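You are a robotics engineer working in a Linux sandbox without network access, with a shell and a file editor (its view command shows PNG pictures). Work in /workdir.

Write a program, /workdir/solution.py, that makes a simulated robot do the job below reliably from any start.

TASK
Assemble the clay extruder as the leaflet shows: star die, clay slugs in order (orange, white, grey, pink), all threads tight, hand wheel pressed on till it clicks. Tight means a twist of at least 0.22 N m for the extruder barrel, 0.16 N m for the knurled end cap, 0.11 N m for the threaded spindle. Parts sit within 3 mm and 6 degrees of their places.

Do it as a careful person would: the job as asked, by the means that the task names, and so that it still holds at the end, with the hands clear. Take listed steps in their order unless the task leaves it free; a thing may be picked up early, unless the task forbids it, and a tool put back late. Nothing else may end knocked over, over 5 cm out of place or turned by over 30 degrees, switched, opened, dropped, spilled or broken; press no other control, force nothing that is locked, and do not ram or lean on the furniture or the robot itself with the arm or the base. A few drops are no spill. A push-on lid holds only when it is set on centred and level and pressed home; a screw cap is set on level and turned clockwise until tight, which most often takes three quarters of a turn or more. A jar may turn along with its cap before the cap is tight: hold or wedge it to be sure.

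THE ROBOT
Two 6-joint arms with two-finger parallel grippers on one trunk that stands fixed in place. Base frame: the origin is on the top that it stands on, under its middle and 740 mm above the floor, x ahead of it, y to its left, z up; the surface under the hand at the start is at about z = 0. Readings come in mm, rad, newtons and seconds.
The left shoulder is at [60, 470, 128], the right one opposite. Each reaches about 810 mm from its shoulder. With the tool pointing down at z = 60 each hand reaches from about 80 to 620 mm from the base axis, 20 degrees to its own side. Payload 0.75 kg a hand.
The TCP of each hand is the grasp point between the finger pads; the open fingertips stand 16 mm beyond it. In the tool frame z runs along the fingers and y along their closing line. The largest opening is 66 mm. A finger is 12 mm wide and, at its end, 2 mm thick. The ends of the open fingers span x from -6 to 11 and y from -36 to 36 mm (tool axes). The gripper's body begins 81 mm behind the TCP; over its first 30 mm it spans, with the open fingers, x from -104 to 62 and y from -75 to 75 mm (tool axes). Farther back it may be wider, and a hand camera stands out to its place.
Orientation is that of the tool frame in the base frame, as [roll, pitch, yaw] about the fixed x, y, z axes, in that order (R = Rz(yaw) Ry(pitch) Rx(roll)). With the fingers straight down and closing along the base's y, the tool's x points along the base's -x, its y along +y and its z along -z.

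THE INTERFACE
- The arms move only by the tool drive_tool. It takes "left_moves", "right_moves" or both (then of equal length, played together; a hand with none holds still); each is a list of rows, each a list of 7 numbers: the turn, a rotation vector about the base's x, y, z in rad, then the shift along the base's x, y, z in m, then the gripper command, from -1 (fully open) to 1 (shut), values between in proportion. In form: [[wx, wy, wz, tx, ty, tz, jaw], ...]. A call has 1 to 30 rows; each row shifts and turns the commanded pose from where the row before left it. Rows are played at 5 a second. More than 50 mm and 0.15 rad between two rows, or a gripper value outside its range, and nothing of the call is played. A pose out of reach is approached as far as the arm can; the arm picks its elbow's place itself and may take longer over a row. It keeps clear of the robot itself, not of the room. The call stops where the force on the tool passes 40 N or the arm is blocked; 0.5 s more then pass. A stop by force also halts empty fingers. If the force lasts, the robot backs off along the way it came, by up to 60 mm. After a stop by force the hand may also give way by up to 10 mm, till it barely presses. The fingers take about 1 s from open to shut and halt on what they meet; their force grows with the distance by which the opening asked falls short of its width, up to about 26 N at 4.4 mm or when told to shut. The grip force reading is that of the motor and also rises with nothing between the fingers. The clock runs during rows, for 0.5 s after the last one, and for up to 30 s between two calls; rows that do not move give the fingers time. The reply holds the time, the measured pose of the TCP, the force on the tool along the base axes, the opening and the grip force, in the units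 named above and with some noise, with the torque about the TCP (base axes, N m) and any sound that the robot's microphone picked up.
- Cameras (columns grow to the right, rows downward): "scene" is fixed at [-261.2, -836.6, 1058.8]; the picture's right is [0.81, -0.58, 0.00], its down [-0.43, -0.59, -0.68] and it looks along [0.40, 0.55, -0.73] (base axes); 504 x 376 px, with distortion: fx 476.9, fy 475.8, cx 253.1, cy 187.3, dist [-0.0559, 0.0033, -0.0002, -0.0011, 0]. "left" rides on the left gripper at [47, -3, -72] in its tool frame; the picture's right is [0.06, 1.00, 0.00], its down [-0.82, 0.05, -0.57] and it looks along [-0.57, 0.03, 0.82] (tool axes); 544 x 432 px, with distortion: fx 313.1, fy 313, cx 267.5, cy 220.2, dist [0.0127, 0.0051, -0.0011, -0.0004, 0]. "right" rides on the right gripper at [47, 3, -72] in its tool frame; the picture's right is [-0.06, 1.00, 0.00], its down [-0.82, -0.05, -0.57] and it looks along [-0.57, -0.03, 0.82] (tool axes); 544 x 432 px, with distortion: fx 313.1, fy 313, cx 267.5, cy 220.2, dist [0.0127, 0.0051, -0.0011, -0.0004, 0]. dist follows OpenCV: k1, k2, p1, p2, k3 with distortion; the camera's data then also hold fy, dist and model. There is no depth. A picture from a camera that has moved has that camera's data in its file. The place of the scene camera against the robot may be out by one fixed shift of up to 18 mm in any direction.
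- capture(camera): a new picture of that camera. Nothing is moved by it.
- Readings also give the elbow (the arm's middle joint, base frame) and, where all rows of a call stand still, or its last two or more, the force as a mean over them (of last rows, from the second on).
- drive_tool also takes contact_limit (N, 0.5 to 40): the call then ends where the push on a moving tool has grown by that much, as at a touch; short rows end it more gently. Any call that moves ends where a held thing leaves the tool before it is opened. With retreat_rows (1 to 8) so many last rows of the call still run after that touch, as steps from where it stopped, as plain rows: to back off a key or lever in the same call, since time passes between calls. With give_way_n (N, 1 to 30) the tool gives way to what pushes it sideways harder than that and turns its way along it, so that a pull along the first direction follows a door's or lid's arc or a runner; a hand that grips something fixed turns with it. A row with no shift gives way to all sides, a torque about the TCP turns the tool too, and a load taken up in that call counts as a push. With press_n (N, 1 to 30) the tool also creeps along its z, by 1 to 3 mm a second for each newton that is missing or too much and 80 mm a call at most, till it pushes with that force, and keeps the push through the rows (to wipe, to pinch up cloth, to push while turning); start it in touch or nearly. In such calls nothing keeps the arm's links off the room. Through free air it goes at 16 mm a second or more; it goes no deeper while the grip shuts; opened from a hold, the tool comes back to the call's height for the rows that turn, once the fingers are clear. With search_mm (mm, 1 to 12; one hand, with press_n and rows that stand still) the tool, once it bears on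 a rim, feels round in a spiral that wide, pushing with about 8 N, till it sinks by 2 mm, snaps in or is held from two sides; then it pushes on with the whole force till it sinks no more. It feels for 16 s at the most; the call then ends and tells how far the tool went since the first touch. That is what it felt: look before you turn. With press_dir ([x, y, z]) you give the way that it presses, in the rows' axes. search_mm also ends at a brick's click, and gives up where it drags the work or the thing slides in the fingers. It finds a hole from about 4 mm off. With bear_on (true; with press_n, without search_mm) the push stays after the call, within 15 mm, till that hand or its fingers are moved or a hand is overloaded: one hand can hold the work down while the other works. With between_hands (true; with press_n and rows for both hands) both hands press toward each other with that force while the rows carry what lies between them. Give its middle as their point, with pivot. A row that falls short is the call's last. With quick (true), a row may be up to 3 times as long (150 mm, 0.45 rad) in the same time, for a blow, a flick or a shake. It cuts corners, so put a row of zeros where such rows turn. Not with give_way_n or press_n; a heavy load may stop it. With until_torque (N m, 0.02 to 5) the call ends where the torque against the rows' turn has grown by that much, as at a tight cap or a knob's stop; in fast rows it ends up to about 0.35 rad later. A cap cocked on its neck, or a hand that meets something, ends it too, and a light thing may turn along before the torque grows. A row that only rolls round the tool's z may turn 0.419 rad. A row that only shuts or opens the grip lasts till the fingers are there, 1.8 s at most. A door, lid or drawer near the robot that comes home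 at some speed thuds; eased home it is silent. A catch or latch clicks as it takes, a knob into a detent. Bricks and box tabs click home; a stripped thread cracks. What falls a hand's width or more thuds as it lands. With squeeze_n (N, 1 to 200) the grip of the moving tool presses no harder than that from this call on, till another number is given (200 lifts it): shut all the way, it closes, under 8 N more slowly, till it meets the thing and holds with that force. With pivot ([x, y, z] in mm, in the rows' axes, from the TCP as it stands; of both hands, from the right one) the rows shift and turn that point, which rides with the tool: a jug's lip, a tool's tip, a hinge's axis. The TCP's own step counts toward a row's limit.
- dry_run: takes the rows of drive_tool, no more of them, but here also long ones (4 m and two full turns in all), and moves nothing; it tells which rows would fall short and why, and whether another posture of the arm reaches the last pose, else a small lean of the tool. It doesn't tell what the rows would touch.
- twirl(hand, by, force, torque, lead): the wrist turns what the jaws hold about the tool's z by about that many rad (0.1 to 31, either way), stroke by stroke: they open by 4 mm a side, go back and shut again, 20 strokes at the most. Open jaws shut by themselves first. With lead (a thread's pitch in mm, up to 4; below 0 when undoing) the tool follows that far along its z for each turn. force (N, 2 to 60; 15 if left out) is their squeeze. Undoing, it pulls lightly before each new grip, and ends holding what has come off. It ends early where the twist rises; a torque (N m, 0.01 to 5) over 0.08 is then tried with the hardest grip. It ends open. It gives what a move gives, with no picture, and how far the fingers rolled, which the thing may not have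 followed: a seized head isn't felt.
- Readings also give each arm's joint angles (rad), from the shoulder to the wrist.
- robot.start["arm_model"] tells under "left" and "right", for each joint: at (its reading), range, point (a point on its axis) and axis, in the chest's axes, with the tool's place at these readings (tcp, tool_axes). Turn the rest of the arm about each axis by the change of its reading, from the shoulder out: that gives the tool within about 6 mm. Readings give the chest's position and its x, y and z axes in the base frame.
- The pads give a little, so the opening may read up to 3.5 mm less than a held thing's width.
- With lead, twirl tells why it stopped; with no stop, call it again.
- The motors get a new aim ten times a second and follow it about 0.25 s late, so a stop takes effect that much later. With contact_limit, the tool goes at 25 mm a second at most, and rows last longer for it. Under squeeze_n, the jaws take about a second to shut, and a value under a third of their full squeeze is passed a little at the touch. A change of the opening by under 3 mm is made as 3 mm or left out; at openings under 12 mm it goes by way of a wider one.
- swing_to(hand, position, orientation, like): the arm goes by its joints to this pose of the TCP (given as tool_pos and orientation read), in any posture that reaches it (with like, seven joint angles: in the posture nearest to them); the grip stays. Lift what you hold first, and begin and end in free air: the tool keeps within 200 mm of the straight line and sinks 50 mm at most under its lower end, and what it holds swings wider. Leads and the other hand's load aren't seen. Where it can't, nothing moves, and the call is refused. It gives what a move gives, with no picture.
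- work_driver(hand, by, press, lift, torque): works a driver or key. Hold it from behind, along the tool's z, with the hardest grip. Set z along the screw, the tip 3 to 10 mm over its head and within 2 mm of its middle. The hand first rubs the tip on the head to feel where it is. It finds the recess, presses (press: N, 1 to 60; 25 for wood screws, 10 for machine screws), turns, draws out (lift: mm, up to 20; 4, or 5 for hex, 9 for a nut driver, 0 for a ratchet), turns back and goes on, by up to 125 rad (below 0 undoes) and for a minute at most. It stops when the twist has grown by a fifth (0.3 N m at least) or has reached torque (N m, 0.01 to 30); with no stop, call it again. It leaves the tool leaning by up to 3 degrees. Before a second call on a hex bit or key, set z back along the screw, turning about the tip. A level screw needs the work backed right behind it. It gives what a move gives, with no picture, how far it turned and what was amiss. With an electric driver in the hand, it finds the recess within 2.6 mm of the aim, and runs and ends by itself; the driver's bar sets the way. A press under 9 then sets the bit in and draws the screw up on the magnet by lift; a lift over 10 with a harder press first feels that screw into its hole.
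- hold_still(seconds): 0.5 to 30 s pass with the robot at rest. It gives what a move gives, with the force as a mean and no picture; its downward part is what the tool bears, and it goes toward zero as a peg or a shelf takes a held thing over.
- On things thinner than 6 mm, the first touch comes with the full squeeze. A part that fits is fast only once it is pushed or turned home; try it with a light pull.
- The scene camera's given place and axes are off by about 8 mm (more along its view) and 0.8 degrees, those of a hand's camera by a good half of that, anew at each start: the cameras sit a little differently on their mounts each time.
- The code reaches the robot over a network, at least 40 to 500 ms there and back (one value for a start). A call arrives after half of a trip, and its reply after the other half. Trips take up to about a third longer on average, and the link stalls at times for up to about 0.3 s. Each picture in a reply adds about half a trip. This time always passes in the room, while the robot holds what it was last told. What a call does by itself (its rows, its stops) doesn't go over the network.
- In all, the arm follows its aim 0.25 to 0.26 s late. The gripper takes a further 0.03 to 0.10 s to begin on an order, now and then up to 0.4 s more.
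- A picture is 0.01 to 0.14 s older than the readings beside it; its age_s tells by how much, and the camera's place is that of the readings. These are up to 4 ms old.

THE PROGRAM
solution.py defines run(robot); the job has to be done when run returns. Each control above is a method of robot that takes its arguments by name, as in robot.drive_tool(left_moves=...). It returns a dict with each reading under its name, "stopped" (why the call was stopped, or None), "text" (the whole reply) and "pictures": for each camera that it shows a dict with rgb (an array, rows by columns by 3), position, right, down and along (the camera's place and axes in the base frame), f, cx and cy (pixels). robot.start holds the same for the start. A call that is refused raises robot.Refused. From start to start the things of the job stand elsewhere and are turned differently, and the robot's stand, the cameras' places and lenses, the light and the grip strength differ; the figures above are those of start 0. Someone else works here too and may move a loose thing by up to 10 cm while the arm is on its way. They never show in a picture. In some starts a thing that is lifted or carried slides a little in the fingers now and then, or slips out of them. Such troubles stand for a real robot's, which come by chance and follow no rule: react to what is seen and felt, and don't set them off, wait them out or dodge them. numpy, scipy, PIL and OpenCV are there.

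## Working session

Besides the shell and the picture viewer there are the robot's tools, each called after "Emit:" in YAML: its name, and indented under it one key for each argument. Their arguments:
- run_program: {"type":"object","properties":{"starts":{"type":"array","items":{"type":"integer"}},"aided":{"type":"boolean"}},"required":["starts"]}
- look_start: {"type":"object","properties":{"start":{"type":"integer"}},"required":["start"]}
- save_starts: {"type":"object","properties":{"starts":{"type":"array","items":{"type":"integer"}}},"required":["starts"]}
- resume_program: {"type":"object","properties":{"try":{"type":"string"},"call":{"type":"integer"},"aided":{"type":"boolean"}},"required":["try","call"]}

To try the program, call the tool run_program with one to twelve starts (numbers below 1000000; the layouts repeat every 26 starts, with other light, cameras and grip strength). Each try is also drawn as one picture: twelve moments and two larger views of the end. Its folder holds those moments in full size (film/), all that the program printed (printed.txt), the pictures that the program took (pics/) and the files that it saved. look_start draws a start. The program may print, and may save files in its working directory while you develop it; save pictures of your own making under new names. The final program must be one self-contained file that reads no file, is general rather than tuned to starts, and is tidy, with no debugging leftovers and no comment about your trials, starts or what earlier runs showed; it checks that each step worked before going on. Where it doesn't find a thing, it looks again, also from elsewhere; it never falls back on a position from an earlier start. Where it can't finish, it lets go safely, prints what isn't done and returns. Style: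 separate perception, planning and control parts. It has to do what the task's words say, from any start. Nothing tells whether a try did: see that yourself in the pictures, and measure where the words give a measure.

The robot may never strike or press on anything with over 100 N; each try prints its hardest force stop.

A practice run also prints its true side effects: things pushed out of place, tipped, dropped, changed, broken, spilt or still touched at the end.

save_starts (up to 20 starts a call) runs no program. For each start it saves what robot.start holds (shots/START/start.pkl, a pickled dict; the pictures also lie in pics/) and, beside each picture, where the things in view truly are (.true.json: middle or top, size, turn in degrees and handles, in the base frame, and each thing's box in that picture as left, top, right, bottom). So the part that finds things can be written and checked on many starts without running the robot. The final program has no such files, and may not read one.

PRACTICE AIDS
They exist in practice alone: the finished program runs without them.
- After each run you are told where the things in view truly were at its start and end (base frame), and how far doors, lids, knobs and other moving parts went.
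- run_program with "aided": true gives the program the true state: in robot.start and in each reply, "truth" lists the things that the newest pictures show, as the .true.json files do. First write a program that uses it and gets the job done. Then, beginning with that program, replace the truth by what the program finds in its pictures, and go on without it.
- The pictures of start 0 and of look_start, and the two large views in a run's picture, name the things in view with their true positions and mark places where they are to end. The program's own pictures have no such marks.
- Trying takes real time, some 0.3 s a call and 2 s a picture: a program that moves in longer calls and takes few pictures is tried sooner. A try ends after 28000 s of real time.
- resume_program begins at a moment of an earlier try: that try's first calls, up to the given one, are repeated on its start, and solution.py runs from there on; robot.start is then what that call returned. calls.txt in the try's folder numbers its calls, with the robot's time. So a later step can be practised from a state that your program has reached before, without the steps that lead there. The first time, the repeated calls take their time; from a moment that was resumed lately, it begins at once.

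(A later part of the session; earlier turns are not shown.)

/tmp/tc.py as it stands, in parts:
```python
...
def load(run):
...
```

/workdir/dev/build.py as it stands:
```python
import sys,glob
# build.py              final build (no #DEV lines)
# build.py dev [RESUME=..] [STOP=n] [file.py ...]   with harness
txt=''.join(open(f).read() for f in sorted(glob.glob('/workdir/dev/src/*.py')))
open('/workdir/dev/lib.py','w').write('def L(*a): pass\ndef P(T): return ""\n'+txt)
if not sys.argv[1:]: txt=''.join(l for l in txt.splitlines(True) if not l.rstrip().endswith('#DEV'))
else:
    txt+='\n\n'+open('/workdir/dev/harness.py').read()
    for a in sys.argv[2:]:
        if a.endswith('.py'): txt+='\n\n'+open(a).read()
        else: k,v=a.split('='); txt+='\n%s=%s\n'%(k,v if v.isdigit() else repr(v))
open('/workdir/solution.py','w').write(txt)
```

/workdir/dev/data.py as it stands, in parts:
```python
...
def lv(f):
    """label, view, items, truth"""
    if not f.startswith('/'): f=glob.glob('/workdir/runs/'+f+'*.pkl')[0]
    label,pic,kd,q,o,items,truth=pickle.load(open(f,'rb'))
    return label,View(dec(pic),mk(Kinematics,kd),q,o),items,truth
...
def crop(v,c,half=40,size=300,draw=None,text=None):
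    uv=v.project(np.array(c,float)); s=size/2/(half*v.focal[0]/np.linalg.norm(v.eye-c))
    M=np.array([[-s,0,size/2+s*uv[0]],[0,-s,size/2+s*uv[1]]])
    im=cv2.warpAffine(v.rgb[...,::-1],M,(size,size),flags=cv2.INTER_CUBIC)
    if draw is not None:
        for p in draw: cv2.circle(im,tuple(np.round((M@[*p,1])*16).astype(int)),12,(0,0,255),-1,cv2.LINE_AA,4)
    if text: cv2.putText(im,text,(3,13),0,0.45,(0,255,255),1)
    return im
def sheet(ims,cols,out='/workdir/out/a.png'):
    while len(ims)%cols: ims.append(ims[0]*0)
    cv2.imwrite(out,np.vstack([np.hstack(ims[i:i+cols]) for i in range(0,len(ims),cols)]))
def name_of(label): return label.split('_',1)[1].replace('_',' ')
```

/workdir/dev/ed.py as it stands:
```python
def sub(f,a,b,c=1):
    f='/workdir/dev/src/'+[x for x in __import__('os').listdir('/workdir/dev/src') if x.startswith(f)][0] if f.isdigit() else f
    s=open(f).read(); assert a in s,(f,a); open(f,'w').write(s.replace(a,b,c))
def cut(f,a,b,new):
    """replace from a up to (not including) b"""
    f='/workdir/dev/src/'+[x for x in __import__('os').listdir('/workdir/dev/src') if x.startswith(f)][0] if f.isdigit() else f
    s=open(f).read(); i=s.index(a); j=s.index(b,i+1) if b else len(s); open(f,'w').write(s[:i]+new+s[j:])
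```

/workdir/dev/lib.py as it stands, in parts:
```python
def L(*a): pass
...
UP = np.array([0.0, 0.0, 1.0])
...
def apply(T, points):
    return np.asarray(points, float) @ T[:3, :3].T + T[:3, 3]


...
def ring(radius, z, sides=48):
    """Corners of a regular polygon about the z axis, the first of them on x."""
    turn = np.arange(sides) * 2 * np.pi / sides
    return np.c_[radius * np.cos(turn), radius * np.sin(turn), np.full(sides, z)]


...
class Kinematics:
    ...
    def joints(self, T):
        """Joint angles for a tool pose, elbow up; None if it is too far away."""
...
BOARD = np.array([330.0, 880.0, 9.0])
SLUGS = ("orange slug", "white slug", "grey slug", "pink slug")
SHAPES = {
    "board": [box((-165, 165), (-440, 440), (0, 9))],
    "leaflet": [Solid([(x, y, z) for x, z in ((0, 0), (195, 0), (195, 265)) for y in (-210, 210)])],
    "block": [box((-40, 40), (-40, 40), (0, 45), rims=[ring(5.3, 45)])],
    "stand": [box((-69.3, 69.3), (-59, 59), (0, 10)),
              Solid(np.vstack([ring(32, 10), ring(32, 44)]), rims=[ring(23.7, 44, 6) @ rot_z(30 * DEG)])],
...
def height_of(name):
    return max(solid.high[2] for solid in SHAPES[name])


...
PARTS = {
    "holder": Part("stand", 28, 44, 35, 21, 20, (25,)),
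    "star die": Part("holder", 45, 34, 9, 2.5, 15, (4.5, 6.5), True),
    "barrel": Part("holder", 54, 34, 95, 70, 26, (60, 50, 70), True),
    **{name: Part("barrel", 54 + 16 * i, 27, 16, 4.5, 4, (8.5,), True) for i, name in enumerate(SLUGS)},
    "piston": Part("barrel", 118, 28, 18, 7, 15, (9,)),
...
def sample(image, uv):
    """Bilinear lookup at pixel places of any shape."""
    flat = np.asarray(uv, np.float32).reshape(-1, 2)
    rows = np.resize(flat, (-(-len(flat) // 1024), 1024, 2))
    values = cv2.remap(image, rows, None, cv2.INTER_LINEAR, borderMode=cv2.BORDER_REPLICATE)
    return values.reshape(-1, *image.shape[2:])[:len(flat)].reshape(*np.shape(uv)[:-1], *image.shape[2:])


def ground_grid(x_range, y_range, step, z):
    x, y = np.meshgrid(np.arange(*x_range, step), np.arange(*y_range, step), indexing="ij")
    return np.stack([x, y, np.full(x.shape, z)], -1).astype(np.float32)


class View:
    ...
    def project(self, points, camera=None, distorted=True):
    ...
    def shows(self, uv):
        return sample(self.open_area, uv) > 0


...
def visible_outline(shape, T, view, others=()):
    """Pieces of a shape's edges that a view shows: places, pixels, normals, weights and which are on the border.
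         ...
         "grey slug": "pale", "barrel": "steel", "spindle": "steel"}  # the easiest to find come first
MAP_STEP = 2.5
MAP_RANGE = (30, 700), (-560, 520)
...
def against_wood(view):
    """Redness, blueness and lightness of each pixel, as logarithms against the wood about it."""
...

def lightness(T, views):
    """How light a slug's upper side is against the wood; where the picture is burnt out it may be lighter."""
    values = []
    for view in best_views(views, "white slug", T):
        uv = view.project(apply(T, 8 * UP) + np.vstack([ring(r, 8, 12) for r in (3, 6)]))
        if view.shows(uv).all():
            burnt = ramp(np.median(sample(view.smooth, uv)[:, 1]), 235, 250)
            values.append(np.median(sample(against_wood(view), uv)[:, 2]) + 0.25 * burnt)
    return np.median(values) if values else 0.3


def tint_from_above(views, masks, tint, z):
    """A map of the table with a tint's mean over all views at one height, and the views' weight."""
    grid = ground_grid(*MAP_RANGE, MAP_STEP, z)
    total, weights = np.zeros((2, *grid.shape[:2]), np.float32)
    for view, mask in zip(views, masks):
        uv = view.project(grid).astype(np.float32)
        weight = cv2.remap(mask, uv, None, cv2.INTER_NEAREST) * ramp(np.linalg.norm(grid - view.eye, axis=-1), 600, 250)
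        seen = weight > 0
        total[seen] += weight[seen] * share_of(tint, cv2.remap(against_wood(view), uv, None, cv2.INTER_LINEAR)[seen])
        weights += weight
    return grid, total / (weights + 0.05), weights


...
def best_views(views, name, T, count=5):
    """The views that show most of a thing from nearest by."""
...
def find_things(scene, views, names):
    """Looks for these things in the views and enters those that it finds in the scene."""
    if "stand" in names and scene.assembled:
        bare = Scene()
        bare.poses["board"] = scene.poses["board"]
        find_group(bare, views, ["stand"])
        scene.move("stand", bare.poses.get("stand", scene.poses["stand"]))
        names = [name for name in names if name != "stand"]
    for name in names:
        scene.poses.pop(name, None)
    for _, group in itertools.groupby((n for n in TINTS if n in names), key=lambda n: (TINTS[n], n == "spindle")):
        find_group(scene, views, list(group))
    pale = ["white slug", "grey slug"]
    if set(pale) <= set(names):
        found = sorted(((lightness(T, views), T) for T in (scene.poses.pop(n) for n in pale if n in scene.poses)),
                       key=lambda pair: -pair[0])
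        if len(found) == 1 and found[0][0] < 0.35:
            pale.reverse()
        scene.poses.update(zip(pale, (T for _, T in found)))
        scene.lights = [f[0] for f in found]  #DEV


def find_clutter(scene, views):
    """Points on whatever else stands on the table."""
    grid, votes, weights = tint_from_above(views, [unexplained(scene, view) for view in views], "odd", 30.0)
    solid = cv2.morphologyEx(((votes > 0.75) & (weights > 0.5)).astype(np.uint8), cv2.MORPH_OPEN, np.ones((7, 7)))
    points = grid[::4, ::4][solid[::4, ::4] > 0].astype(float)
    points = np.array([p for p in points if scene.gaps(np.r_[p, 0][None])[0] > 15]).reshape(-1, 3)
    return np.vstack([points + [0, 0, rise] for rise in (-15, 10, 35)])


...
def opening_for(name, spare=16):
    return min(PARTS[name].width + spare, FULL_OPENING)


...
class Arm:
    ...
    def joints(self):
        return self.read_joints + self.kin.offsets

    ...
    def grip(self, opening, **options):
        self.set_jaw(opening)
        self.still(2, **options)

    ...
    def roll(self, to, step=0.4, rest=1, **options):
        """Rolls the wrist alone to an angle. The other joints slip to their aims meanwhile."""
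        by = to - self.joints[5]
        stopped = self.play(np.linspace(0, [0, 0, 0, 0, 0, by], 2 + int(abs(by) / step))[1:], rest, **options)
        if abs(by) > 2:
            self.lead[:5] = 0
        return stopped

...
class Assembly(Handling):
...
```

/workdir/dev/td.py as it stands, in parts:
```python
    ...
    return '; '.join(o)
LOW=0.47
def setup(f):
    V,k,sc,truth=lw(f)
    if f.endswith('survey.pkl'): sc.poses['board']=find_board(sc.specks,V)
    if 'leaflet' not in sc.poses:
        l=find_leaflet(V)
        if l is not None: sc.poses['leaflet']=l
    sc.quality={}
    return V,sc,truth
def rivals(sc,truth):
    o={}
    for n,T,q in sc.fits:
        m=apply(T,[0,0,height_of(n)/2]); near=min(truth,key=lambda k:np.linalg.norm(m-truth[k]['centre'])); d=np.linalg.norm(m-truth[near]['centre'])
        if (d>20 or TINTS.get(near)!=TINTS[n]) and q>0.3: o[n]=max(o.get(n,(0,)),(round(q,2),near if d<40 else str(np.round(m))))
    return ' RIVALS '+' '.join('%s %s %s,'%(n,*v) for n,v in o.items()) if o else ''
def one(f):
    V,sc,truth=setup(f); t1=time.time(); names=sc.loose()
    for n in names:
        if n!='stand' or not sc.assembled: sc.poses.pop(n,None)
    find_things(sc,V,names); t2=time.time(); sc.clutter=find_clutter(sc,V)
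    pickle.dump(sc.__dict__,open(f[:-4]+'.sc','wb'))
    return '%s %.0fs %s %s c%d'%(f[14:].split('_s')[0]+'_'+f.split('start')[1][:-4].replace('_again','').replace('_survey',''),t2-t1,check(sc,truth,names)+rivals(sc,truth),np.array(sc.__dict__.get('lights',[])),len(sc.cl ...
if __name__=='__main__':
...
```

View /workdir/out/a.png

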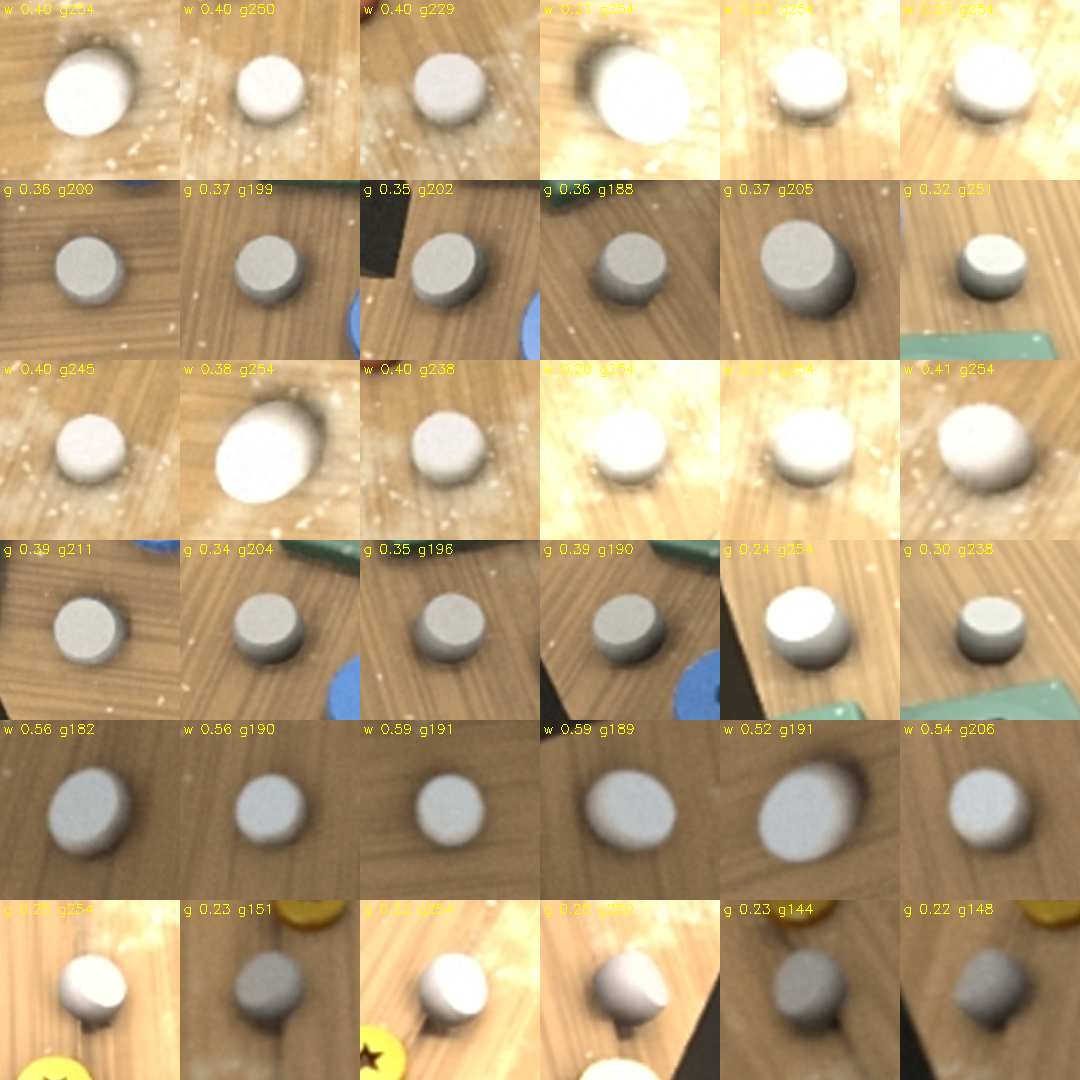

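```bash
cd /workdir/dev; cat > t11.py <<'EOF'
from td import *
def light2(T,views,k):
    vals=[]
    for view in best_views(views,'white slug',T,8):
        top=view.project(apply(T,8*UP)+np.vstack([ring(r,8,12) for r in (3,6)]))
        about=view.project(apply(T,8*UP)+np.vstack([ring(r,-8,36) for r in (30,40,50,60)]))
        red,blue,_=sample(against_wood(view),about).T
        wood=view.shows(about)&(np.hypot(red,blue)<0.2)
        if view.shows(top).all() and wood.sum()>30:
            r,g,b=np.log(sample(view.smooth,about[wood])+6).T
            t=np.median(sample(view.smooth,top),0)
            ref=np.median(r-k*(b-r+0.55))
            vals.append((np.log(t[1]+6)-ref, t[1]>246 or np.median(r)>np.log(246)))
    v=np.array(vals); ok=v[:,1]==0
    return (np.median(v[ok,0]) if ok.any() else v[:,0].max()+0.1),ok.sum()
def one(f):
    V,sc,truth=setup(f); d=pickle.load(open(f[:-4]+'.sc','rb'))
    return f[18:-4][:14]+' '+'  '.join('%.2f/%.2f'%tuple(light2(d['poses'][n],V,k)[0] for n in ('white slug','grey slug')) for k in (0,0.3,0.6))+' n %d %d'%tuple(light2(d['poses'][n],V,0)[1] for n in ('white slug','grey slug'))
fs=[f for a in sys.argv[1:] for f in sorted(glob.glob('/workdir/runs/'+a+'*.pkl')) if 'near' not in f]
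with Pool(2) as p:
    for r in p.imap(one,fs): print(r,flush=True)
EOF
OMP_NUM_THREADS=1 python3 t11.py '037*/w' '036_start0/w00' '036_start9/w00'
```

```text
start1/w001_su 0.11/0.16  0.13/0.16  0.16/0.17 n 1 5
start1/w002_ag 0.25/0.14  0.26/0.15  0.29/0.16 n 0 6
start1/w003_ag 0.12/0.15  0.14/0.16  0.17/0.18 n 2 5
start10/w001_s 0.37/-0.03  0.38/-0.03  0.39/-0.04 n 4 8
start10/w002_a 0.37/-0.02  0.37/-0.01  0.38/-0.01 n 3 7
start10/w003_a 0.35/-0.03  0.36/-0.03  0.36/-0.03 n 2 7
start11/w001_s 0.33/0.01  0.33/0.01  0.34/0.01 n 6 4
start11/w002_a 0.34/0.01  0.34/0.01  0.34/0.01 n 5 3
start11/w003_a 0.33/-0.00  0.33/-0.01  0.34/-0.00 n 4 3
start13/w001_s 0.30/0.01  0.31/-0.01  0.32/-0.02 n 1 3
start13/w002_a 0.42/0.02  0.43/0.01  0.43/0.00 n 0 2
start13/w003_a 0.41/0.02  0.40/0.02  0.40/0.00 n 0 3
start15/w001_s 0.25/0.09  0.23/0.10  0.21/0.11 n 1 6
start15/w002_a 0.43/0.07  0.43/0.08  0.43/0.09 n 0 6
start15/w003_a 0.42/0.08  0.42/0.09  0.43/0.11 n 0 6
start19/w001_s 0.37/0.03  0.34/0.01  0.31/-0.01 n 3 4
start19/w002_a 0.36/0.06  0.32/0.03  0.29/0.01 n 2 5
start19/w003_a 0.37/0.04  0.34/0.01  0.31/-0.01 n 3 5
start22/w001_s 0.36/0.16  0.38/0.21  0.41/0.26 n 1 5
start22/w002_a 0.36/0.16  0.39/0.21  0.41/0.26 n 1 4
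start22/w003_a 0.55/0.15  0.60/0.21  0.64/0.27 n 0 5
start24/w001_s 0.46/0.14  0.49/0.17  0.53/0.20 n 0 8
start24/w002_a 0.35/0.14  0.38/0.17  0.41/0.20 n 1 7
start24/w003_a 0.46/0.14  0.49/0.18  0.52/0.22 n 0 7
start4/w001_su 0.26/0.08  0.25/0.08  0.24/0.08 n 1 4
start4/w002_ag 0.42/0.05  0.41/0.06  0.40/0.05 n 0 4
start4/w003_ag 0.26/0.05  0.25/0.05  0.25/0.05 n 1 4
start6/w001_su 0.20/-0.03  0.20/-0.00  0.21/0.02 n 1 6
start6/w002_ag 0.23/-0.03  0.24/-0.00  0.25/0.02 n 2 5
start6/w003_ag 0.23/-0.02  0.25/0.00  0.26/0.02 n 1 6
start8/w001_su 0.35/0.08  0.37/0.10  0.40/0.12 n 1 6
start8/w002_ag 0.51/0.08  0.53/0.10  0.55/0.12 n 0 7
start8/w003_ag 0.49/0.09  0.52/0.10  0.54/0.12 n 0 6
start0/w001_su 0.27/-0.03  0.25/-0.05  0.23/-0.08 n 1 5
start0/w002_ag 0.41/-0.02  0.43/-0.05  0.45/-0.08 n 0 7
start0/w003_ag 0.31/0.00  0.30/-0.01  0.28/-0.02 n 0 6
start9/w001_su 0.30/0.05  0.33/0.06  0.35/0.07 n 5 4
```

```bash
cd /workdir/dev; cat > t11.py <<'EOF'
from td import *
def exposures(views):
    grid=ground_grid((100,520),(-440,440),8.0,BOARD[2]).reshape(-1,3)
    logs=np.full((len(views),len(grid)),np.nan)
    for row,view in zip(logs,views):
        uv=view.project(grid); g=sample(view.smooth,uv)[:,1]
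        ok=view.shows(uv)&(g<240)&(np.linalg.norm(sample(against_wood(view),uv)[:,:2],axis=1)<0.15)&(np.linalg.norm(grid-view.eye,axis=1)<450)
        row[ok]=np.log(g[ok]+6)
    A,b=[np.full(len(views),0.1)],[0]
    for i,j in itertools.combinations(range(len(views)),2):
        d=logs[i]-logs[j]; d=d[np.isfinite(d)]
        if len(d)>30:
            w=np.sqrt(len(d)); A.append(w*(np.eye(len(views))[i]-np.eye(len(views))[j])); b.append(w*np.median(d))
    return np.linalg.lstsq(np.array(A),np.array(b),rcond=None)[0]
def light2(T,views,ex):
    vals=[]
    for view in best_views(views,'white slug',T,8):
        top=view.project(apply(T,8*UP)+np.vstack([ring(r,8,12) for r in (3,6)]))
        if view.shows(top).all():
            t=np.median(sample(view.smooth,top),0)
            vals.append((np.log(t[1]+6)-ex[views.index(view)], t[1]>246))
    v=np.array(vals); ok=v[:,1]==0
    return (np.median(v[ok,0]) if ok.any() else v[:,0].max()+0.1),ok.sum(),v[ok,0].std() if ok.any() else 0
def one(f):
    V,sc,truth=setup(f); d=pickle.load(open(f[:-4]+'.sc','rb')); ex=exposures(V)
    r=[light2(d['poses'][n],V,ex) for n in ('white slug','grey slug','pink slug','piston')]
    return f[18:-4][:14]+' diff %.2f '%(r[0][0]-r[1][0])+'  '.join('%.2f n%d s%.2f'%x for x in r)
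fs=[f for a in sys.argv[1:] for f in sorted(glob.glob('/workdir/runs/'+a+'*.pkl')) if 'near' not in f]
with Pool(2) as p:
    for r in p.imap(one,fs): print(r,flush=True)
EOF
OMP_NUM_THREADS=1 python3 t11.py '037*/w00[12]' '036_start0/w00' '036_start9/w00' 2>&1 | grep -v Warn
```

```text
start1/w001_su diff 0.19 5.66 n1 s0.00  5.47 n5 s0.02  5.31 n4 s0.05  4.77 n8 s0.13
start1/w002_ag diff 0.33 5.78 n0 s0.00  5.45 n6 s0.04  5.30 n4 s0.05  4.66 n8 s0.14
start10/w001_s diff 0.22 5.51 n4 s0.02  5.29 n8 s0.05  5.35 n8 s0.05  4.53 n6 s0.16
start10/w002_a diff 0.23 5.51 n3 s0.03  5.28 n7 s0.02  5.33 n6 s0.07  4.43 n6 s0.21
start11/w001_s diff 0.21 5.56 n6 s0.02  5.34 n4 s0.01  5.21 n5 s0.05  4.49 n4 s0.12
start11/w002_a diff 0.24 5.56 n5 s0.01  5.32 n4 s0.03  5.25 n4 s0.09  4.41 n6 s0.13
start13/w001_s diff 0.37 5.69 n1 s0.00  5.32 n3 s0.08  5.29 n3 s0.08  4.62 n3 s0.11
start13/w002_a diff 0.46 5.82 n0 s0.00  5.36 n2 s0.10  5.12 n5 s0.13  4.38 n5 s0.10
start15/w001_s diff 0.25 5.57 n1 s0.00  5.31 n6 s0.04  5.41 n8 s0.02  4.45 n4 s0.11
start15/w002_a diff 0.34 5.67 n0 s0.00  5.33 n6 s0.04  5.43 n8 s0.05  4.34 n4 s0.11
start19/w001_s diff 0.29 5.51 n3 s0.03  5.22 n4 s0.06  5.17 n6 s0.02  4.41 n8 s0.14
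start19/w002_a diff 0.25 5.52 n2 s0.00  5.26 n5 s0.05  5.16 n3 s0.01  4.48 n8 s0.15
start22/w001_s diff 0.34 5.57 n1 s0.00  5.23 n5 s0.03  5.17 n3 s0.02  4.68 n5 s0.19
start22/w002_a diff 0.35 5.58 n1 s0.00  5.23 n4 s0.02  5.09 n2 s0.08  4.44 n5 s0.21
start24/w001_s diff 0.33 5.73 n0 s0.00  5.41 n8 s0.04  5.22 n6 s0.06  4.56 n6 s0.16
start24/w002_a diff 0.17 5.55 n1 s0.00  5.38 n7 s0.03  5.20 n5 s0.07  4.47 n5 s0.15
start4/w001_su diff 0.22 5.56 n1 s0.00  5.34 n4 s0.02  5.29 n6 s0.03  4.65 n5 s0.16
start4/w002_ag diff 0.42 5.76 n0 s0.00  5.35 n4 s0.06  5.26 n5 s0.09  4.68 n6 s0.17
start6/w001_su diff 0.08 5.55 n1 s0.00  5.47 n7 s0.02  5.33 n4 s0.06  4.64 n7 s0.16
start6/w002_ag diff 0.10 5.57 n2 s0.03  5.47 n6 s0.02  5.30 n3 s0.05  4.45 n8 s0.16
start8/w001_su diff 0.30 5.59 n1 s0.00  5.29 n6 s0.05  5.17 n5 s0.02  4.53 n4 s0.18
start8/w002_ag diff 0.41 5.72 n0 s0.00  5.32 n7 s0.05  5.15 n8 s0.02  4.41 n5 s0.17
start0/w001_su diff 0.10 5.55 n1 s0.00  5.44 n5 s0.01  5.26 n7 s0.01  4.49 n4 s0.19
start0/w002_ag diff 0.27 5.70 n0 s0.00  5.43 n7 s0.03  5.23 n4 s0.02  4.36 n4 s0.17
start0/w003_ag diff 0.22 5.65 n0 s0.00  5.43 n6 s0.01  5.24 n6 s0.02  4.32 n4 s0.16
start9/w001_su diff 0.27 5.51 n5 s0.02  5.24 n4 s0.01  5.40 n8 s0.04  4.51 n4 s0.19
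```

```bash
cd /workdir/dev; python3 - <<'EOF'
from ed import *
cut('50','def lightness(T, views):','def tint_from_above','''def exposures(views):
    """How bright each picture is against the others (as a logarithm), from the wood that they share."""
    grid = ground_grid((100, 520), (-440, 440), 8.0, BOARD[2]).reshape(-1, 3)
    logs = np.full((len(views), len(grid)), np.nan)
    for row, view in zip(logs, views):
        uv = view.project(grid)
        green, off_wood = sample(view.smooth, uv)[:, 1], np.hypot(*sample(against_wood(view), uv).T[:2])
        good = view.shows(uv) & (green < 240) & (off_wood < 0.15) & (np.linalg.norm(grid - view.eye, axis=1) < 450)
        row[good] = np.log(green[good] + 6)
    each, rows = np.eye(len(views)), [np.r_[np.ones(len(views)), 0]]
    for i, j in itertools.combinations(range(len(views)), 2):
        steps = (logs[i] - logs[j])[np.isfinite(logs[i] - logs[j])]
        if len(steps) > 30:
            rows.append(np.sqrt(len(steps)) * np.r_[each[i] - each[j], np.median(steps)])
    return dict(zip(views, np.linalg.lstsq(np.array(rows)[:, :-1], np.array(rows)[:, -1], rcond=None)[0]))


def slug_top(T):
    return apply(T, 8 * UP) + np.vstack([ring(radius, 8, 12) for radius in (3, 6)])


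def lightness(T, exposure):
    """How light a slug's upper side is, against the wood about it and in itself."""
    clear, burnt = [], []
    for view in best_views(list(exposure), "white slug", T, 8):
        uv = view.project(slug_top(T))
        if view.shows(uv).all():
            green = np.median(sample(view.smooth, uv)[:, 1])
            value = np.median(sample(against_wood(view), uv)[:, 2]) + 2 * (np.log(green + 6) - exposure[view])
            (clear if green < 246 else burnt).append(value)
    return np.median(clear) if clear else max(burnt, default=0.0) + 0.3


''')
cut('50','    pale = ["white slug", "grey slug"]','def find_clutter','''    if set(PALE_SLUGS) <= set(names):  # they can be told apart only side by side
        found = [scene.poses.pop(name) for name in PALE_SLUGS if name in scene.poses]
        if len(found) == 2:
            scene.lights = [lightness(T, exposures(views)) / 3 for T in found]  #DEV
            scene.poses.update(zip(PALE_SLUGS, sorted(found, key=partial(lightness, exposure=exposures(views)), reverse=True)))


''')
sub('50','MAP_STEP = 2.5','PALE_SLUGS = ("white slug", "grey slug")\nMAP_STEP = 2.5')
sub('td.py',"LOW=0.47","LOW=0.4")
sub('td.py',"and q>0.3:","and q>0.35:")
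sub('td.py',"np.array(sc.__dict__.get('lights',[]))","np.abs(np.diff(sc.__dict__.get('lights',[0,0])))")
EOF
python3 build.py dev; OMP_NUM_THREADS=1 python3 td.py '037*/w00[12]' '036_start0/w00' '036_start9/w00' | sed 's/grey slug 0\.[0-9]* [a-z]*,//'
```

```text
037_1/w001 9s  [0.14] c37
037_1/w002 8s  [0.28] c30
037_10/w001 8s  [0.28] c58
037_10/w002 7s !!barrel q0.49 [-12.  -3.  -1.] t90/90 [0.28] c57
037_11/w001 8s  [0.26] c46
037_11/w002 8s barrel q0.35  RIVALS white slug 0.36 spindle,  [0.28] c25
037_13/w001 9s  RIVALS white slug 0.36 spindle,  [0.35] c56
037_13/w002 8s orange slug q0.39 ; !!barrel q0.49 [-11.   3.  -0.] t90/90 [0.42] c59
037_15/w001 9s  [0.24] c43
037_15/w002 8s  [0.35] c28
037_19/w001 7s  [0.31] c33
037_19/w002 8s  [0.26] c33
037_22/w001 8s  [0.28] c48
037_22/w002 8s  [0.29] c29
037_24/w001 9s  [0.3] c28
037_24/w002 9s  [0.18] c45
037_4/w001 9s  [0.21] c89
037_4/w002 9s  [0.4] c88
037_6/w001 7s  [0.11] c22
037_6/w002 7s  [0.13] c21
037_8/w001 8s !!orange slug q0.61 [ 1. -0. -1.] t28/38 [0.29] c55
037_8/w002 8s !!orange slug q0.60 [ 1. -0. -1.] t25/38 [0.42] c63
036_0/w001 8s !!orange slug q0.48 [-1. -0. -5.] t0/27 [0.17] c91
036_0/w002 8s !!orange slug q0.52 [ 0. -0. -2.] t16/27 [0.32] c0
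036_0/w003 8s !!orange slug q0.48 [-1. -0. -5.] t0/27 [0.27] c92
036_9/w001 8s  [0.24] c37
```

```bash
cd /workdir/runs; ls 036_start0 | grep -v pkl | head -30; grep -E "twists|stroke|gauge|rests" 036_start0/log.txt | cut -c1-330
```

```text
calls.txt
film
film.png
log.txt
pics
printed.txt
raw.txt
s01.ck
s02.ck
s03.ck
s04.ck
s05.ck
s06.ck
s07.ck
s08.ck
s09.ck
s10.ck
s11.ck
s12.ck
s13.ck
solution.py
w001_survey.cal
w001_survey.sc
w002_again.sc
w003_again.sc
  gauge holder [0.12 0.05 0.28] was 0.0 0.71 T[300, -148, 55] y-100 t0 [37, 72]
  rests 3.977424169602095 tool [ 304.5 -149.2  154.4] tilt 0.8 yaw -121.3 F [0.24, 0.98, 4.46] M [0.08, -0.08, 0.07] op 32.7
  gauge barrel [0.83 0.43 6.49] was 6.5 0.54 T[300, -148, 116] y10 t0 [69, 164]
  stroke 4.988315340107495 False tool [ 303.9 -149.6  152.5] tilt 0.5 yaw 89.9 F [-0.3, 0.8, -0.6] M [0.12, 0.07, 0.06] op 33.4
  gauge barrel [0.76 0.46 4.87] was 4.9 0.56 T[300, -148, 115] y83 t0 [67, 162]
  stroke 5.002663787493253 False tool [ 304.6 -148.9  152.3] tilt 0.5 yaw 89.5 F [-1.3, -0.9, 0.2] M [0.02, 0.01, 0.05] op 33.1
  gauge barrel [0.99 0.26 3.62] was 3.3 0.54 T[300, -148, 113] y159 t0 [66, 161]
  stroke 4.985562254753432 False tool [ 302.9 -151.1  149.3] tilt 1.0 yaw 89.6 F [-0.8, 0.7, 0.0] M [-0.03, 0.03, 0.09] op 33.6
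  gauge barrel [0.9  0.29 1.95] was 2.0 0.56 T[301, -148, 112] y-129 t0 [64, 159]
  stroke 4.253526307170334 True tool [ 301.3 -145.9  150.4] tilt 0.5 yaw 132.0 F [-0.7, 1.6, 4.6] M [-0.09, -0.07, -0.21] op 32.2
  gauge barrel [0.84 0.3  0.57] was 0.6 0.59 T[300, -148, 110] y1 t0 [63, 158]
  twists [-0.05 -0.03  0.01  0.07  0.15  0.21  0.22  0.28  0.21  0.28  0.2   0.31  0.2   0.29  0.22  0.29  0.31  0.25  0.33  0.24  0.33] friction 0.06 T[300, -148, 110] y-7 t0 [63, 158]
  rests 7.046721682153446 tool [ 307.  -148.   177.2] tilt 2.1 yaw -134.8 F [-0.07, -0.41, 4.81] M [0.0, -0.12, 0.0] op 43.5
  gauge cap [0.27 0.42 6.98] was 6.0 0.57 T[300, -147, 165] y-63 t0 [154, 177]
  stroke 4.965531022641101 False tool [ 304.1 -149.1  175.3] tilt 0.4 yaw 89.8 F [0.8, 1.3, 0.7] M [0.04, 0.0, 0.05] op 43.2
  gauge cap [0.65 0.34 5.69] was 5.4 0.58 T[301, -148, 164] y14 t0 [152, 175]
  stroke 4.990009093463028 False tool [ 304.1 -149.   174.1] tilt 0.9 yaw 89.6 F [0.0, 1.9, 3.0] M [-0.02, 0.12, 0.03] op 44.5
  gauge cap [0.83 0.47 3.82] was 4.1 0.60 T[301, -148, 162] y88 t0 [151, 174]
  stroke 4.976526593022882 False tool [ 303.6 -150.1  172.7] tilt 0.7 yaw 90.0 F [-1.1, -0.2, 0.2] M [0.11, 0.09, 0.1] op 43.2
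  gauge cap [ 0.81 -0.04  2.39] was 2.2 0.60 T[301, -148, 161] y164 t0 [149, 172]
  stroke 3.844340743485498 True tool [ 303.  -148.6  170.5] tilt 1.1 yaw 154.5 F [-0.9, 1.4, 1.7] M [-0.16, 0.06, -0.21] op 43.6
  gauge cap [0.62 0.36 1.24] was 1.2 0.60 T[301, -148, 160] y-46 t0 [148, 171]
  twists [-0.02 -0.03 -0.01  0.02  0.05  0.03  0.15  0.14  0.19  0.14  0.23  0.17  0.23  0.21  0.18  0.18  0.2   0.19  0.24  0.19  0.19  0.2   0.24  0.22] friction 0.05 T[301, -148, 159] y-59 t0 [148, 171]
  rests 20.284516821921386 tool [ 305.2 -149.8  261.1] tilt 0.9 yaw -134.7 F [1.46, 2.65, 4.46] M [-0.14, 0.03, -0.06] op 27.0
  gauge spindle [-0.26 -0.34 18.46] was 18.1 0.74 T[301, -148, 218] y-161 t0 [164, 272]
  stroke 4.979372386758669 False tool [ 303.9 -151.2  259.5] tilt 0.3 yaw 89.7 F [0.0, 1.1, -0.6] M [-0.08, 0.05, 0.01] op 27.1
  gauge spindle [-0.02  0.07 14.71] was 14.5 0.70 T[301, -148, 214] y-84 t0 [160, 268]
  stroke 4.97303574806814 False tool [ 304.6 -151.3  255.1] tilt 0.5 yaw 89.8 F [-1.6, -0.4, 0.2] M [0.07, -0.07, 0.06] op 27.0
  gauge spindle [-0.35 -0.38 10.66] was 10.7 0.71 T[301, -148, 210] y-8 t0 [156, 264]
  stroke 4.965748073240023 False tool [ 304.1 -151.4  252. ] tilt 0.7 yaw 89.8 F [-0.2, 0.2, 0.5] M [-0.09, 0.09, 0.06] op 27.3
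  gauge spindle [-0.37 -0.5   6.73] was 6.7 0.73 T[301, -148, 206] y68 t0 [152, 260]
  stroke 4.962122023675924 False tool [ 303.7 -150.1  249.1] tilt 0.6 yaw 89.7 F [0.3, 0.7, -0.5] M [0.07, 0.04, 0.09] op 27.1
  gauge spindle [-0.38 -0.35  2.69] was 2.8 0.71 T[301, -148, 203] y146 t0 [149, 257]
  stroke 2.8222110273926577 True tool [ 303.5 -152.5  245.3] tilt 0.6 yaw -146.4 F [1.4, 1.4, 0.7] M [-0.03, -0.01, -0.2] op 27.3
  gauge spindle [-0.38 -0.4   0.56] was 0.4 0.70 T[301, -148, 200] y-10 t0 [146, 254]
  twists [-0.06 -0.05  0.02  0.01 -0.01  0.13  0.13  0.13  0.13  0.15  0.16  0.11  0.14  0.17  0.13  0.15  0.14  0.14  0.11  0.17  0.13  0.16  0.11  0.14] friction 0.06 T[300, -148, 200] y-20 t0 [146, 254]
  gauge wheel [0.48 0.33 0.55] was 0.0 0.87 T[301, -148, 252] y-75 t0 [242, 261]
```

```bash
cd /workdir/dev; grep CHECKPOINT ../runs/036_start0/log.txt; cat > z1.py <<'EOF'
def _tighten(self,name,friction):
    arm=self.fitter; arm.grip(0,squeeze_n=200); T=self.robot.truth; q0=arm.joints[5]
    for i in range(75):
        arm.roll(arm.joints[5]+0.035,rest=2)
        L('X',name,i,'wrist %.1f'%np.degrees(arm.joints[5]-q0),'tw %.2f'%arm.twist,'op',arm.opening,[(n[:3],T[n]['yaw']) for n in ('stand','holder','barrel','cap','spindle')],arm.reply.get('heard'))
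        if arm.joints[5]>2.6: arm.grip(opening_for(name)); arm.roll(-2.0); arm.grip(0,squeeze_n=200)
    self.attempt=lambda *a: False
    return 9
Assembly.tighten=_tighten
EOF
python3 build.py dev RESUME=036_start0/s11 z1.py
```

```text
CHECKPOINT s01 call 102 t 145.3 cpu 22 20:21:43
CHECKPOINT s02 call 102 t 145.3 cpu 22 20:21:43
CHECKPOINT s03 call 139 t 235.5 cpu 23 20:22:37
CHECKPOINT s04 call 178 t 314.9 cpu 24 20:23:34
CHECKPOINT s05 call 277 t 508.5 cpu 25 20:26:36
CHECKPOINT s06 call 363 t 678.8 cpu 29 20:29:22
CHECKPOINT s07 call 455 t 850.0 cpu 32 20:32:08
CHECKPOINT s08 call 522 t 978.0 cpu 34 20:34:18
CHECKPOINT s09 call 568 t 1058.2 cpu 35 20:35:58
CHECKPOINT s10 call 766 t 1382.7 cpu 45 20:41:29
CHECKPOINT s11 call 903 t 1623.2 cpu 50 20:46:03
CHECKPOINT s12 call 1017 t 1846.9 cpu 52 20:50:06
CHECKPOINT s13 call 1064 t 1941.9 cpu 54 20:51:44
```

Emit:
resume_program:
  try: "036_start0"
  call: 903
  aided: true

```text
start 0: the program crashed; ended at 1909 s after 163 calls; force stops 0; side effects: none; picture: runs/038_start0/film.png
truly, at the start (base frame, mm): cast extruder stand middle [300.0, -148.0, 31.0], turned -98.0 degrees; six-sided die holder middle [240.0, 126.0, 27.0], turned -90.0 degrees; star die middle [141.0, 134.0, 9.0], turned 88.0 degrees; orange clay slug middle [144.0, -110.0, 13.0], turned -38.0 degrees; white clay slug middle [195.0, -402.0, 17.0], turned 18.0 degrees; grey clay slug middle [99.0, -22.0, 8.0], turned -73.0 degrees; pink clay slug middle [458.0, -50.0, 17.0], turned -152.0 degrees; extruder piston middle [281.0, -404.0, 18.0], turned 66.0 degrees; extruder barrel middle [342.0, 75.0, 26.0], turned 73.0 degrees; knurled end cap middle [436.0, -115.0, 21.0], turned -55.0 degrees; threaded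 spindle middle [397.0, -413.0, 20.0], turned -68.0 degrees; hand wheel middle [396.0, 279.0, 19.0], turned -14.0 degrees; extruder ware board middle [320.0, -35.0, 5.0], turned -90.0 degrees; spindle block middle [389.0, -305.0, 32.0], turned -90.0 degrees; clay extruder leaflet middle [594.0, -50.0, 133.0], turned -90.0 degrees; sealed red paint pot middle [616.0, -477.0, 31.0], turned -78.0 degrees
truly, at the end (base frame, mm): cast extruder stand middle [301.0, -148.0, 31.0], turned -98.0 degrees; six-sided die holder middle [301.0, -148.0, 55.0], turned -98.0 degrees; pink clay slug middle [301.0, -147.0, 119.0], turned -155.0 degrees; extruder barrel middle [301.0, -148.0, 110.0], turned -10.0 degrees; knurled end cap middle [301.0, -148.0, 159.0], turned -71.0 degrees; threaded spindle middle [301.0, -148.0, 200.0], turned -34.0 degrees; hand wheel middle [396.0, 279.0, 19.0], turned -14.0 degrees; extruder ware board middle [320.0, -35.0, 5.0], turned -90.0 degrees; spindle block middle [387.0, -306.0, 32.0], turned -90.0 degrees; square die middle [241.0, 290.0, 14.0], turned -90.0 degrees; clay extruder leaflet middle [594.0, -50.0, 133.0], turned -90.0 degrees; terracotta pinch bowl middle [616.0, 453.0, 26.0], turned -90.0 degrees
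Traceback (most recent call last):
  File "solution.py", line 2052, in run
    dev_done(job, steps[0][0])  #DEV
    ~~~~~~~~^^^^^^^^^^^^^^^^^^
  File "solution.py", line 2108, in dev_done
    job.done+=1; save(job,'s%02d'%job.done); L('DONE',words)
                 ~~~~^^^^^^^^^^^^^^^^^^^^^^
  File "solution.py", line 2092, in save
    pickle.dump((job.robot.n,d,job.robot.truth),open(label+'.ck','wb'))
    ~~~~~~~~~~~^^^^^^^^^^^^^^^^^^^^^^^^^^^^^^^^^^^^^^^^^^^^^^^^^^^^^^^^
AttributeError: Can't get local object '_tighten.<locals>.<lambda>'
```

```bash
cd /workdir/runs; grep "^X" 038_start0/log.txt | sed "s/[(',)]//g; s/\[//; s/\]//" | awk '{printf "%s:%s:%s/%s/%s/%s%s  ", $5,$7,$11,$15,$17,$19,($20=="None"?"":$20)}'; grep -i heard 038_start0/log.txt
```

```text
1.6:0.07:-98.0/-5.0/-56.0/-11.0  3.8:0.03:-98.0/-7.0/-59.0/-13.0  5.5:0.21:-98.0/-8.0/-59.0/-15.0  7.2:0.21:-98.0/-8.0/-59.0/-17.0  9.3:0.22:-98.0/-8.0/-60.0/-19.0  11.1:0.24:-98.0/-8.0/-60.0/-21.0  13.2:0.23:-98.0/-8.0/-60.0/-23.0  15.2:0.31:-98.0/-8.0/-61.0/-25.0  17.2:0.28:-98.0/-8.0/-63.0/-26.0  19.2:0.31:-98.0/-8.0/-65.0/-28.0  21.4:0.30:-98.0/-9.0/-67.0/-30.0  23.1:0.29:-98.0/-9.0/-68.0/-31.0  25.5:0.26:-98.0/-9.0/-69.0/-33.0  27.1:0.31:-98.0/-9.0/-69.0/-33.0  29.4:0.28:-98.0/-9.0/-70.0/-33.0  31.2:0.25:-98.0/-9.0/-70.0/-33.0  33.2:0.25:-98.0/-9.0/-70.0/-33.0  35.4:0.21:-98.0/-9.0/-70.0/-33.0  37.3:0.27:-98.0/-9.0/-70.0/-33.0  39.4:0.29:-98.0/-9.0/-70.0/-34.0  40.9:0.34:-98.0/-10.0/-70.0/-34.0  43.2:0.39:-98.0/-10.0/-70.0/-34.0  44.9:0.41:-98.0/-10.0/-70.0/-34.0  47.5:0.36:-98.0/-10.0/-71.0/-34.0  49.2:0.36:-98.0/-10.0/-71.0/-34.0  51.0:0.32:-98.0/-10.0/-71.0/-34.0  53.4:0.31:-98.0/-10.0/-71.0/-35.0  55.2:0.25:-98.0/-10.0/-71.0/-35.0  57.2:0.27:-98.0/-10.0/-71.0/-35.0  59.3:0.21:-98.0/-10.0/-71.0/-35.0  61.4:0.28:-98.0/-11.0/-71.0/-35.0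  63.4:0.32:-98.0/-11.0/-71.0/-35.0  65.2:0.35:-98.0/-11.0/-71.0/-35.0  66.9:0.39:-98.0/-11.0/-71.0/-35.0  69.4:0.36:-98.0/-11.0/-72.0/-35.0  71.3:0.39:-98.0/-11.0/-72.0/-35.0  73.1:0.33:-98.0/-11.0/-72.0/-36.0  75.3:0.33:-98.0/-11.0/-72.0/-36.0  77.3:0.29:-98.0/-12.0/-72.0/-36.0  79.3:0.27:-98.0/-12.0/-72.0/-36.0  81.6:0.18:-98.0/-12.0/-72.0/-36.0  83.3:0.22:-98.0/-12.0/-72.0/-36.0  85.5:0.29:-98.0/-12.0/-72.0/-36.0  87.3:0.36:-98.0/-12.0/-72.0/-36.0  89.5:0.40:-98.0/-12.0/-72.0/-36.0  91.3:0.45:-98.0/-12.0/-73.0/-36.0  93.2:0.38:-98.0/-12.0/-73.0/-36.0  95.4:0.36:-98.0/-12.0/-73.0/-36.0  97.4:0.33:-98.0/-12.0/-73.0/-37.0  99.6:0.32:-98.0/-12.0/-73.0/-37.0  101.8:0.27:-98.0/-12.0/-73.0/-37.0  103.5:0.18:-98.0/-12.0/-73.0/-37.0  105.8:0.25:-98.0/-12.0/-73.0/-37.0  107.5:0.30:-98.0/-13.0/-73.0/-37.0  109.7:0.33:-98.0/-13.0/-73.0/-37.0  111.4:0.34:-98.0/-13.0/-73.0/-37.0  113.4:0.38:-98.0/-13.0/-73.0/-37.0  115.4:0.41:-98.0/-13.0/-73.0/-37.0  117.6:0.27:-98.0/-13.0/-73.0/-37.0  119.6:0.36:-98.0/-13.0/-73.0/-37.0  122.0:0.22:-98.0/-13.0/-73.0/-37.0  123.7:0.24:-98.0/-13.0/-73.0/-37.0  126.1:0.28:-98.0/-13.0/-73.0/-37.0  127.7:0.30:-98.0/-13.0/-73.0/-37.0  129.9:0.33:-98.0/-13.0/-73.0/-37.0  131.5:0.33:-98.0/-13.0/-73.0/-37.0  134.0:0.16:-98.0/-13.0/-73.0/-37.0  136.2:0.21:-98.0/-13.0/-73.0/-37.0  138.1:0.10:-98.0/-13.0/-73.0/-37.0  140.3:0.17:-98.0/-12.0/-73.0/-36.0  142.4:0.09:-98.0/-12.0/-72.0/-36.0  144.1:0.20:-98.0/-12.0/-73.0/-36.0  145.9:0.36:-98.0/-13.0/-73.0/-37.0  147.8:0.23:-98.0/-12.0/-73.0/-37.0  150.4:0.02:-98.0/-11.0/-71.0/-35.0  
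```

```bash
cd /workdir/dev; python3 build.py dev; cat > t12.py <<'EOF'
from data import *
ims=[]
for f in sorted(glob.glob('/workdir/runs/%s/v*peek*.pkl'%sys.argv[1])):
    label,v,items,truth=lv(f); n=name_of(label); T=items[0][1]
    c=apply(T,[0,0,height_of(n)])
    uv=visible_outline(SHAPES[n],T,v)[1]
    half=26*np.linalg.norm(v.eye-c)/95*0.8
    ims.append(crop(v,c,half,330,uv[::3],n))
sheet(ims,3)
EOF
python3 t12.py 036_start0
```

```text
(no output)
```

View /workdir/out/a.png

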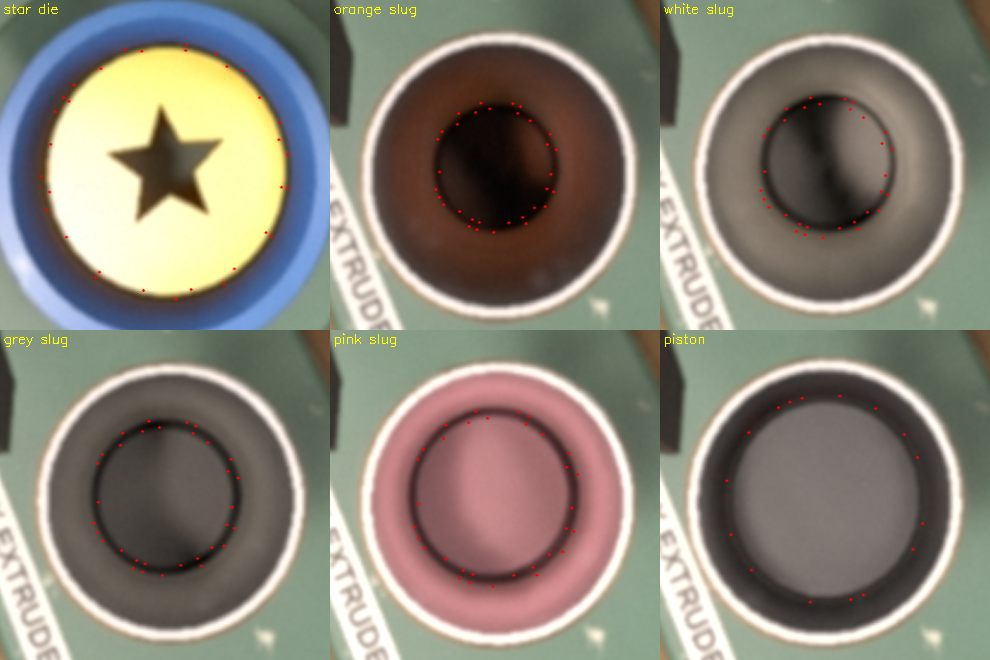

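```bash
cd /workdir/dev; grep -h -E "STOPPED|HEARD|TROUBLE" ../runs/036_start*/log.txt | cut -c1-260; cat > t13.py <<'EOF'
from data import *
def depth_in_tube(view, mouth, radius):
    logs = np.log(view.smooth.max(2) + 10)
    offsets = np.array(list(itertools.product(*[np.arange(-2, 2.1, 0.5)] * 2, np.arange(-100, 8.0))))
    inner, gap, outer = (sample(logs, view.project(mouth + offsets[:, None] + ring(r, 0, 24))).mean(1)
                         for r in (radius - 1.8, radius, radius + 1.8))
    s=inner + outer - 2 * gap
    return offsets[s.argmax()], s.max()
for f in sorted(glob.glob('/workdir/runs/0*/v*peek*.pkl')):
    label,v,items,truth=lv(f); n=name_of(label); T=items[0][1]; b=PARTS[n].base
    mouth=T[:3,3]+UP*(PARTS[b].seat+height_of(b)-PARTS[n].seat)
    print(f[14:24],n,'expect',PARTS[n].seat+height_of(n)-PARTS[b].seat-height_of(b),[depth_in_tube(v,mouth,r) for r in ((18.2,) if n=='star die' else (14.3,14.8))])
EOF
python3 t13.py
```

```text
TROUBLE put the piston in the piston has slid in the fingers 
TROUBLE screw the cap tight the cap has slid in the fingers 
  #1056 HEARD snap
  #132 drive_tool {} STOPPED stopped in row 6 (right hand): the held thing left the tool; the commanded pose is now the measured one
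TROUBLE put the star die in stopped in row 6 (right hand): the held thing left the tool; the commanded pose is now the measured one 
TROUBLE put the star die in the star die slipped out of the right hand 
TROUBLE screw the barrel tight something holds the right hand 35 mm off its place 
TROUBLE screw the barrel tight the fingers closed to 49 mm, which is not the width of the barrel 
TROUBLE screw the barrel tight no hand can take the barrel where it lies 
TROUBLE screw the barrel tight the fingers closed to 49 mm, which is not the width of the barrel 
036_start0 star die expect -9.0 [(array([ -0.5,   0. , -15. ]), np.float32(1.3645935))]
036_start0 orange slug expect -79.0 [(array([ 0.,  0., -1.]), np.float32(1.1751604)), (array([ 0.,  0., -4.]), np.float32(1.1541319))]
036_start0 white slug expect -63.0 [(array([ 0.5,  0. , -1. ]), np.float32(0.97160816)), (array([ 0.5,  0. , -4. ]), np.float32(0.9668131))]
036_start0 grey slug expect -47.0 [(array([  0.,   0., -61.]), np.float32(1.0832939)), (array([  0.,   0., -66.]), np.float32(1.0561433))]
036_start0 pink slug expect -31.0 [(array([  0. ,   0.5, -43. ]), np.float32(1.1270657)), (array([  0. ,   0.5, -48. ]), np.float32(1.0981932))]
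036_start0 piston expect -13.0 [(array([ 0.,  0., -2.]), np.float32(1.010416)), (array([ 0.,  0., -5.]), np.float32(0.98277473))]
036_start9 star die expect -9.0 [(array([ -1.5,   0.5, -16. ]), np.float32(1.5095701))]
```

```bash
cd /workdir/dev; cat > t13.py <<'EOF'
from data import *
def depth_in_tube(view, mouth, radius):
    logs = np.log(view.smooth.max(2) + 10)
    offsets = np.array(list(itertools.product(*[np.arange(-2, 2.1, 0.5)] * 2, np.arange(-100, 8.0))))
    inner, gap, outer = (sample(logs, view.project(mouth + offsets[:, None] + ring(r, 0, 24)))
                         for r in (radius - 1.2, radius+0.6, radius + 2.6))
    s=(np.clip(inner-gap,-0.5,0.5)+0.5*np.clip(outer-gap,-0.5,0.3)).mean(1)
    z=offsets[:,2]; o=offsets[s.argmax()]
    return o, round(s.max(),2), round(s[np.abs(z-o[2])>14].max(),2)
for f in sorted(glob.glob('/workdir/runs/0*/v*peek*.pkl')):
    label,v,items,truth=lv(f); n=name_of(label); T=items[0][1]; b=PARTS[n].base
    mouth=T[:3,3]+UP*(PARTS[b].seat+height_of(b)-PARTS[n].seat)
    c=SHAPES[n][0].corners; r=c[c[:,2]==c[:,2].max(),0].max()
    print(f[14:24],n,'expect',PARTS[n].seat+height_of(n)-PARTS[b].seat-height_of(b),r,depth_in_tube(v,mouth,r))
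EOF
python3 t13.py
```

```text
036_start0 star die expect -9.0 16.0 (array([-0.5,  0. , -5. ]), np.float32(0.65), np.float32(0.19))
036_start0 orange slug expect -79.0 12.45 (array([0. , 0.5, 3. ]), np.float32(0.27), np.float32(0.22))
036_start0 white slug expect -63.0 12.45 (array([  1.,   0., -68.]), np.float32(0.44), np.float32(0.33))
036_start0 grey slug expect -47.0 12.45 (array([  0.,   0., -49.]), np.float32(0.61), np.float32(0.25))
036_start0 pink slug expect -31.0 12.45 (array([  0. ,   0.5, -31. ]), np.float32(0.63), np.float32(0.24))
036_start0 piston expect -13.0 13.0 (array([ 0.,  0., -8.]), np.float32(0.6), np.float32(0.24))
036_start9 star die expect -9.0 16.0 (array([-1.5,  0. , -6. ]), np.float32(0.65), np.float32(0.19))
```

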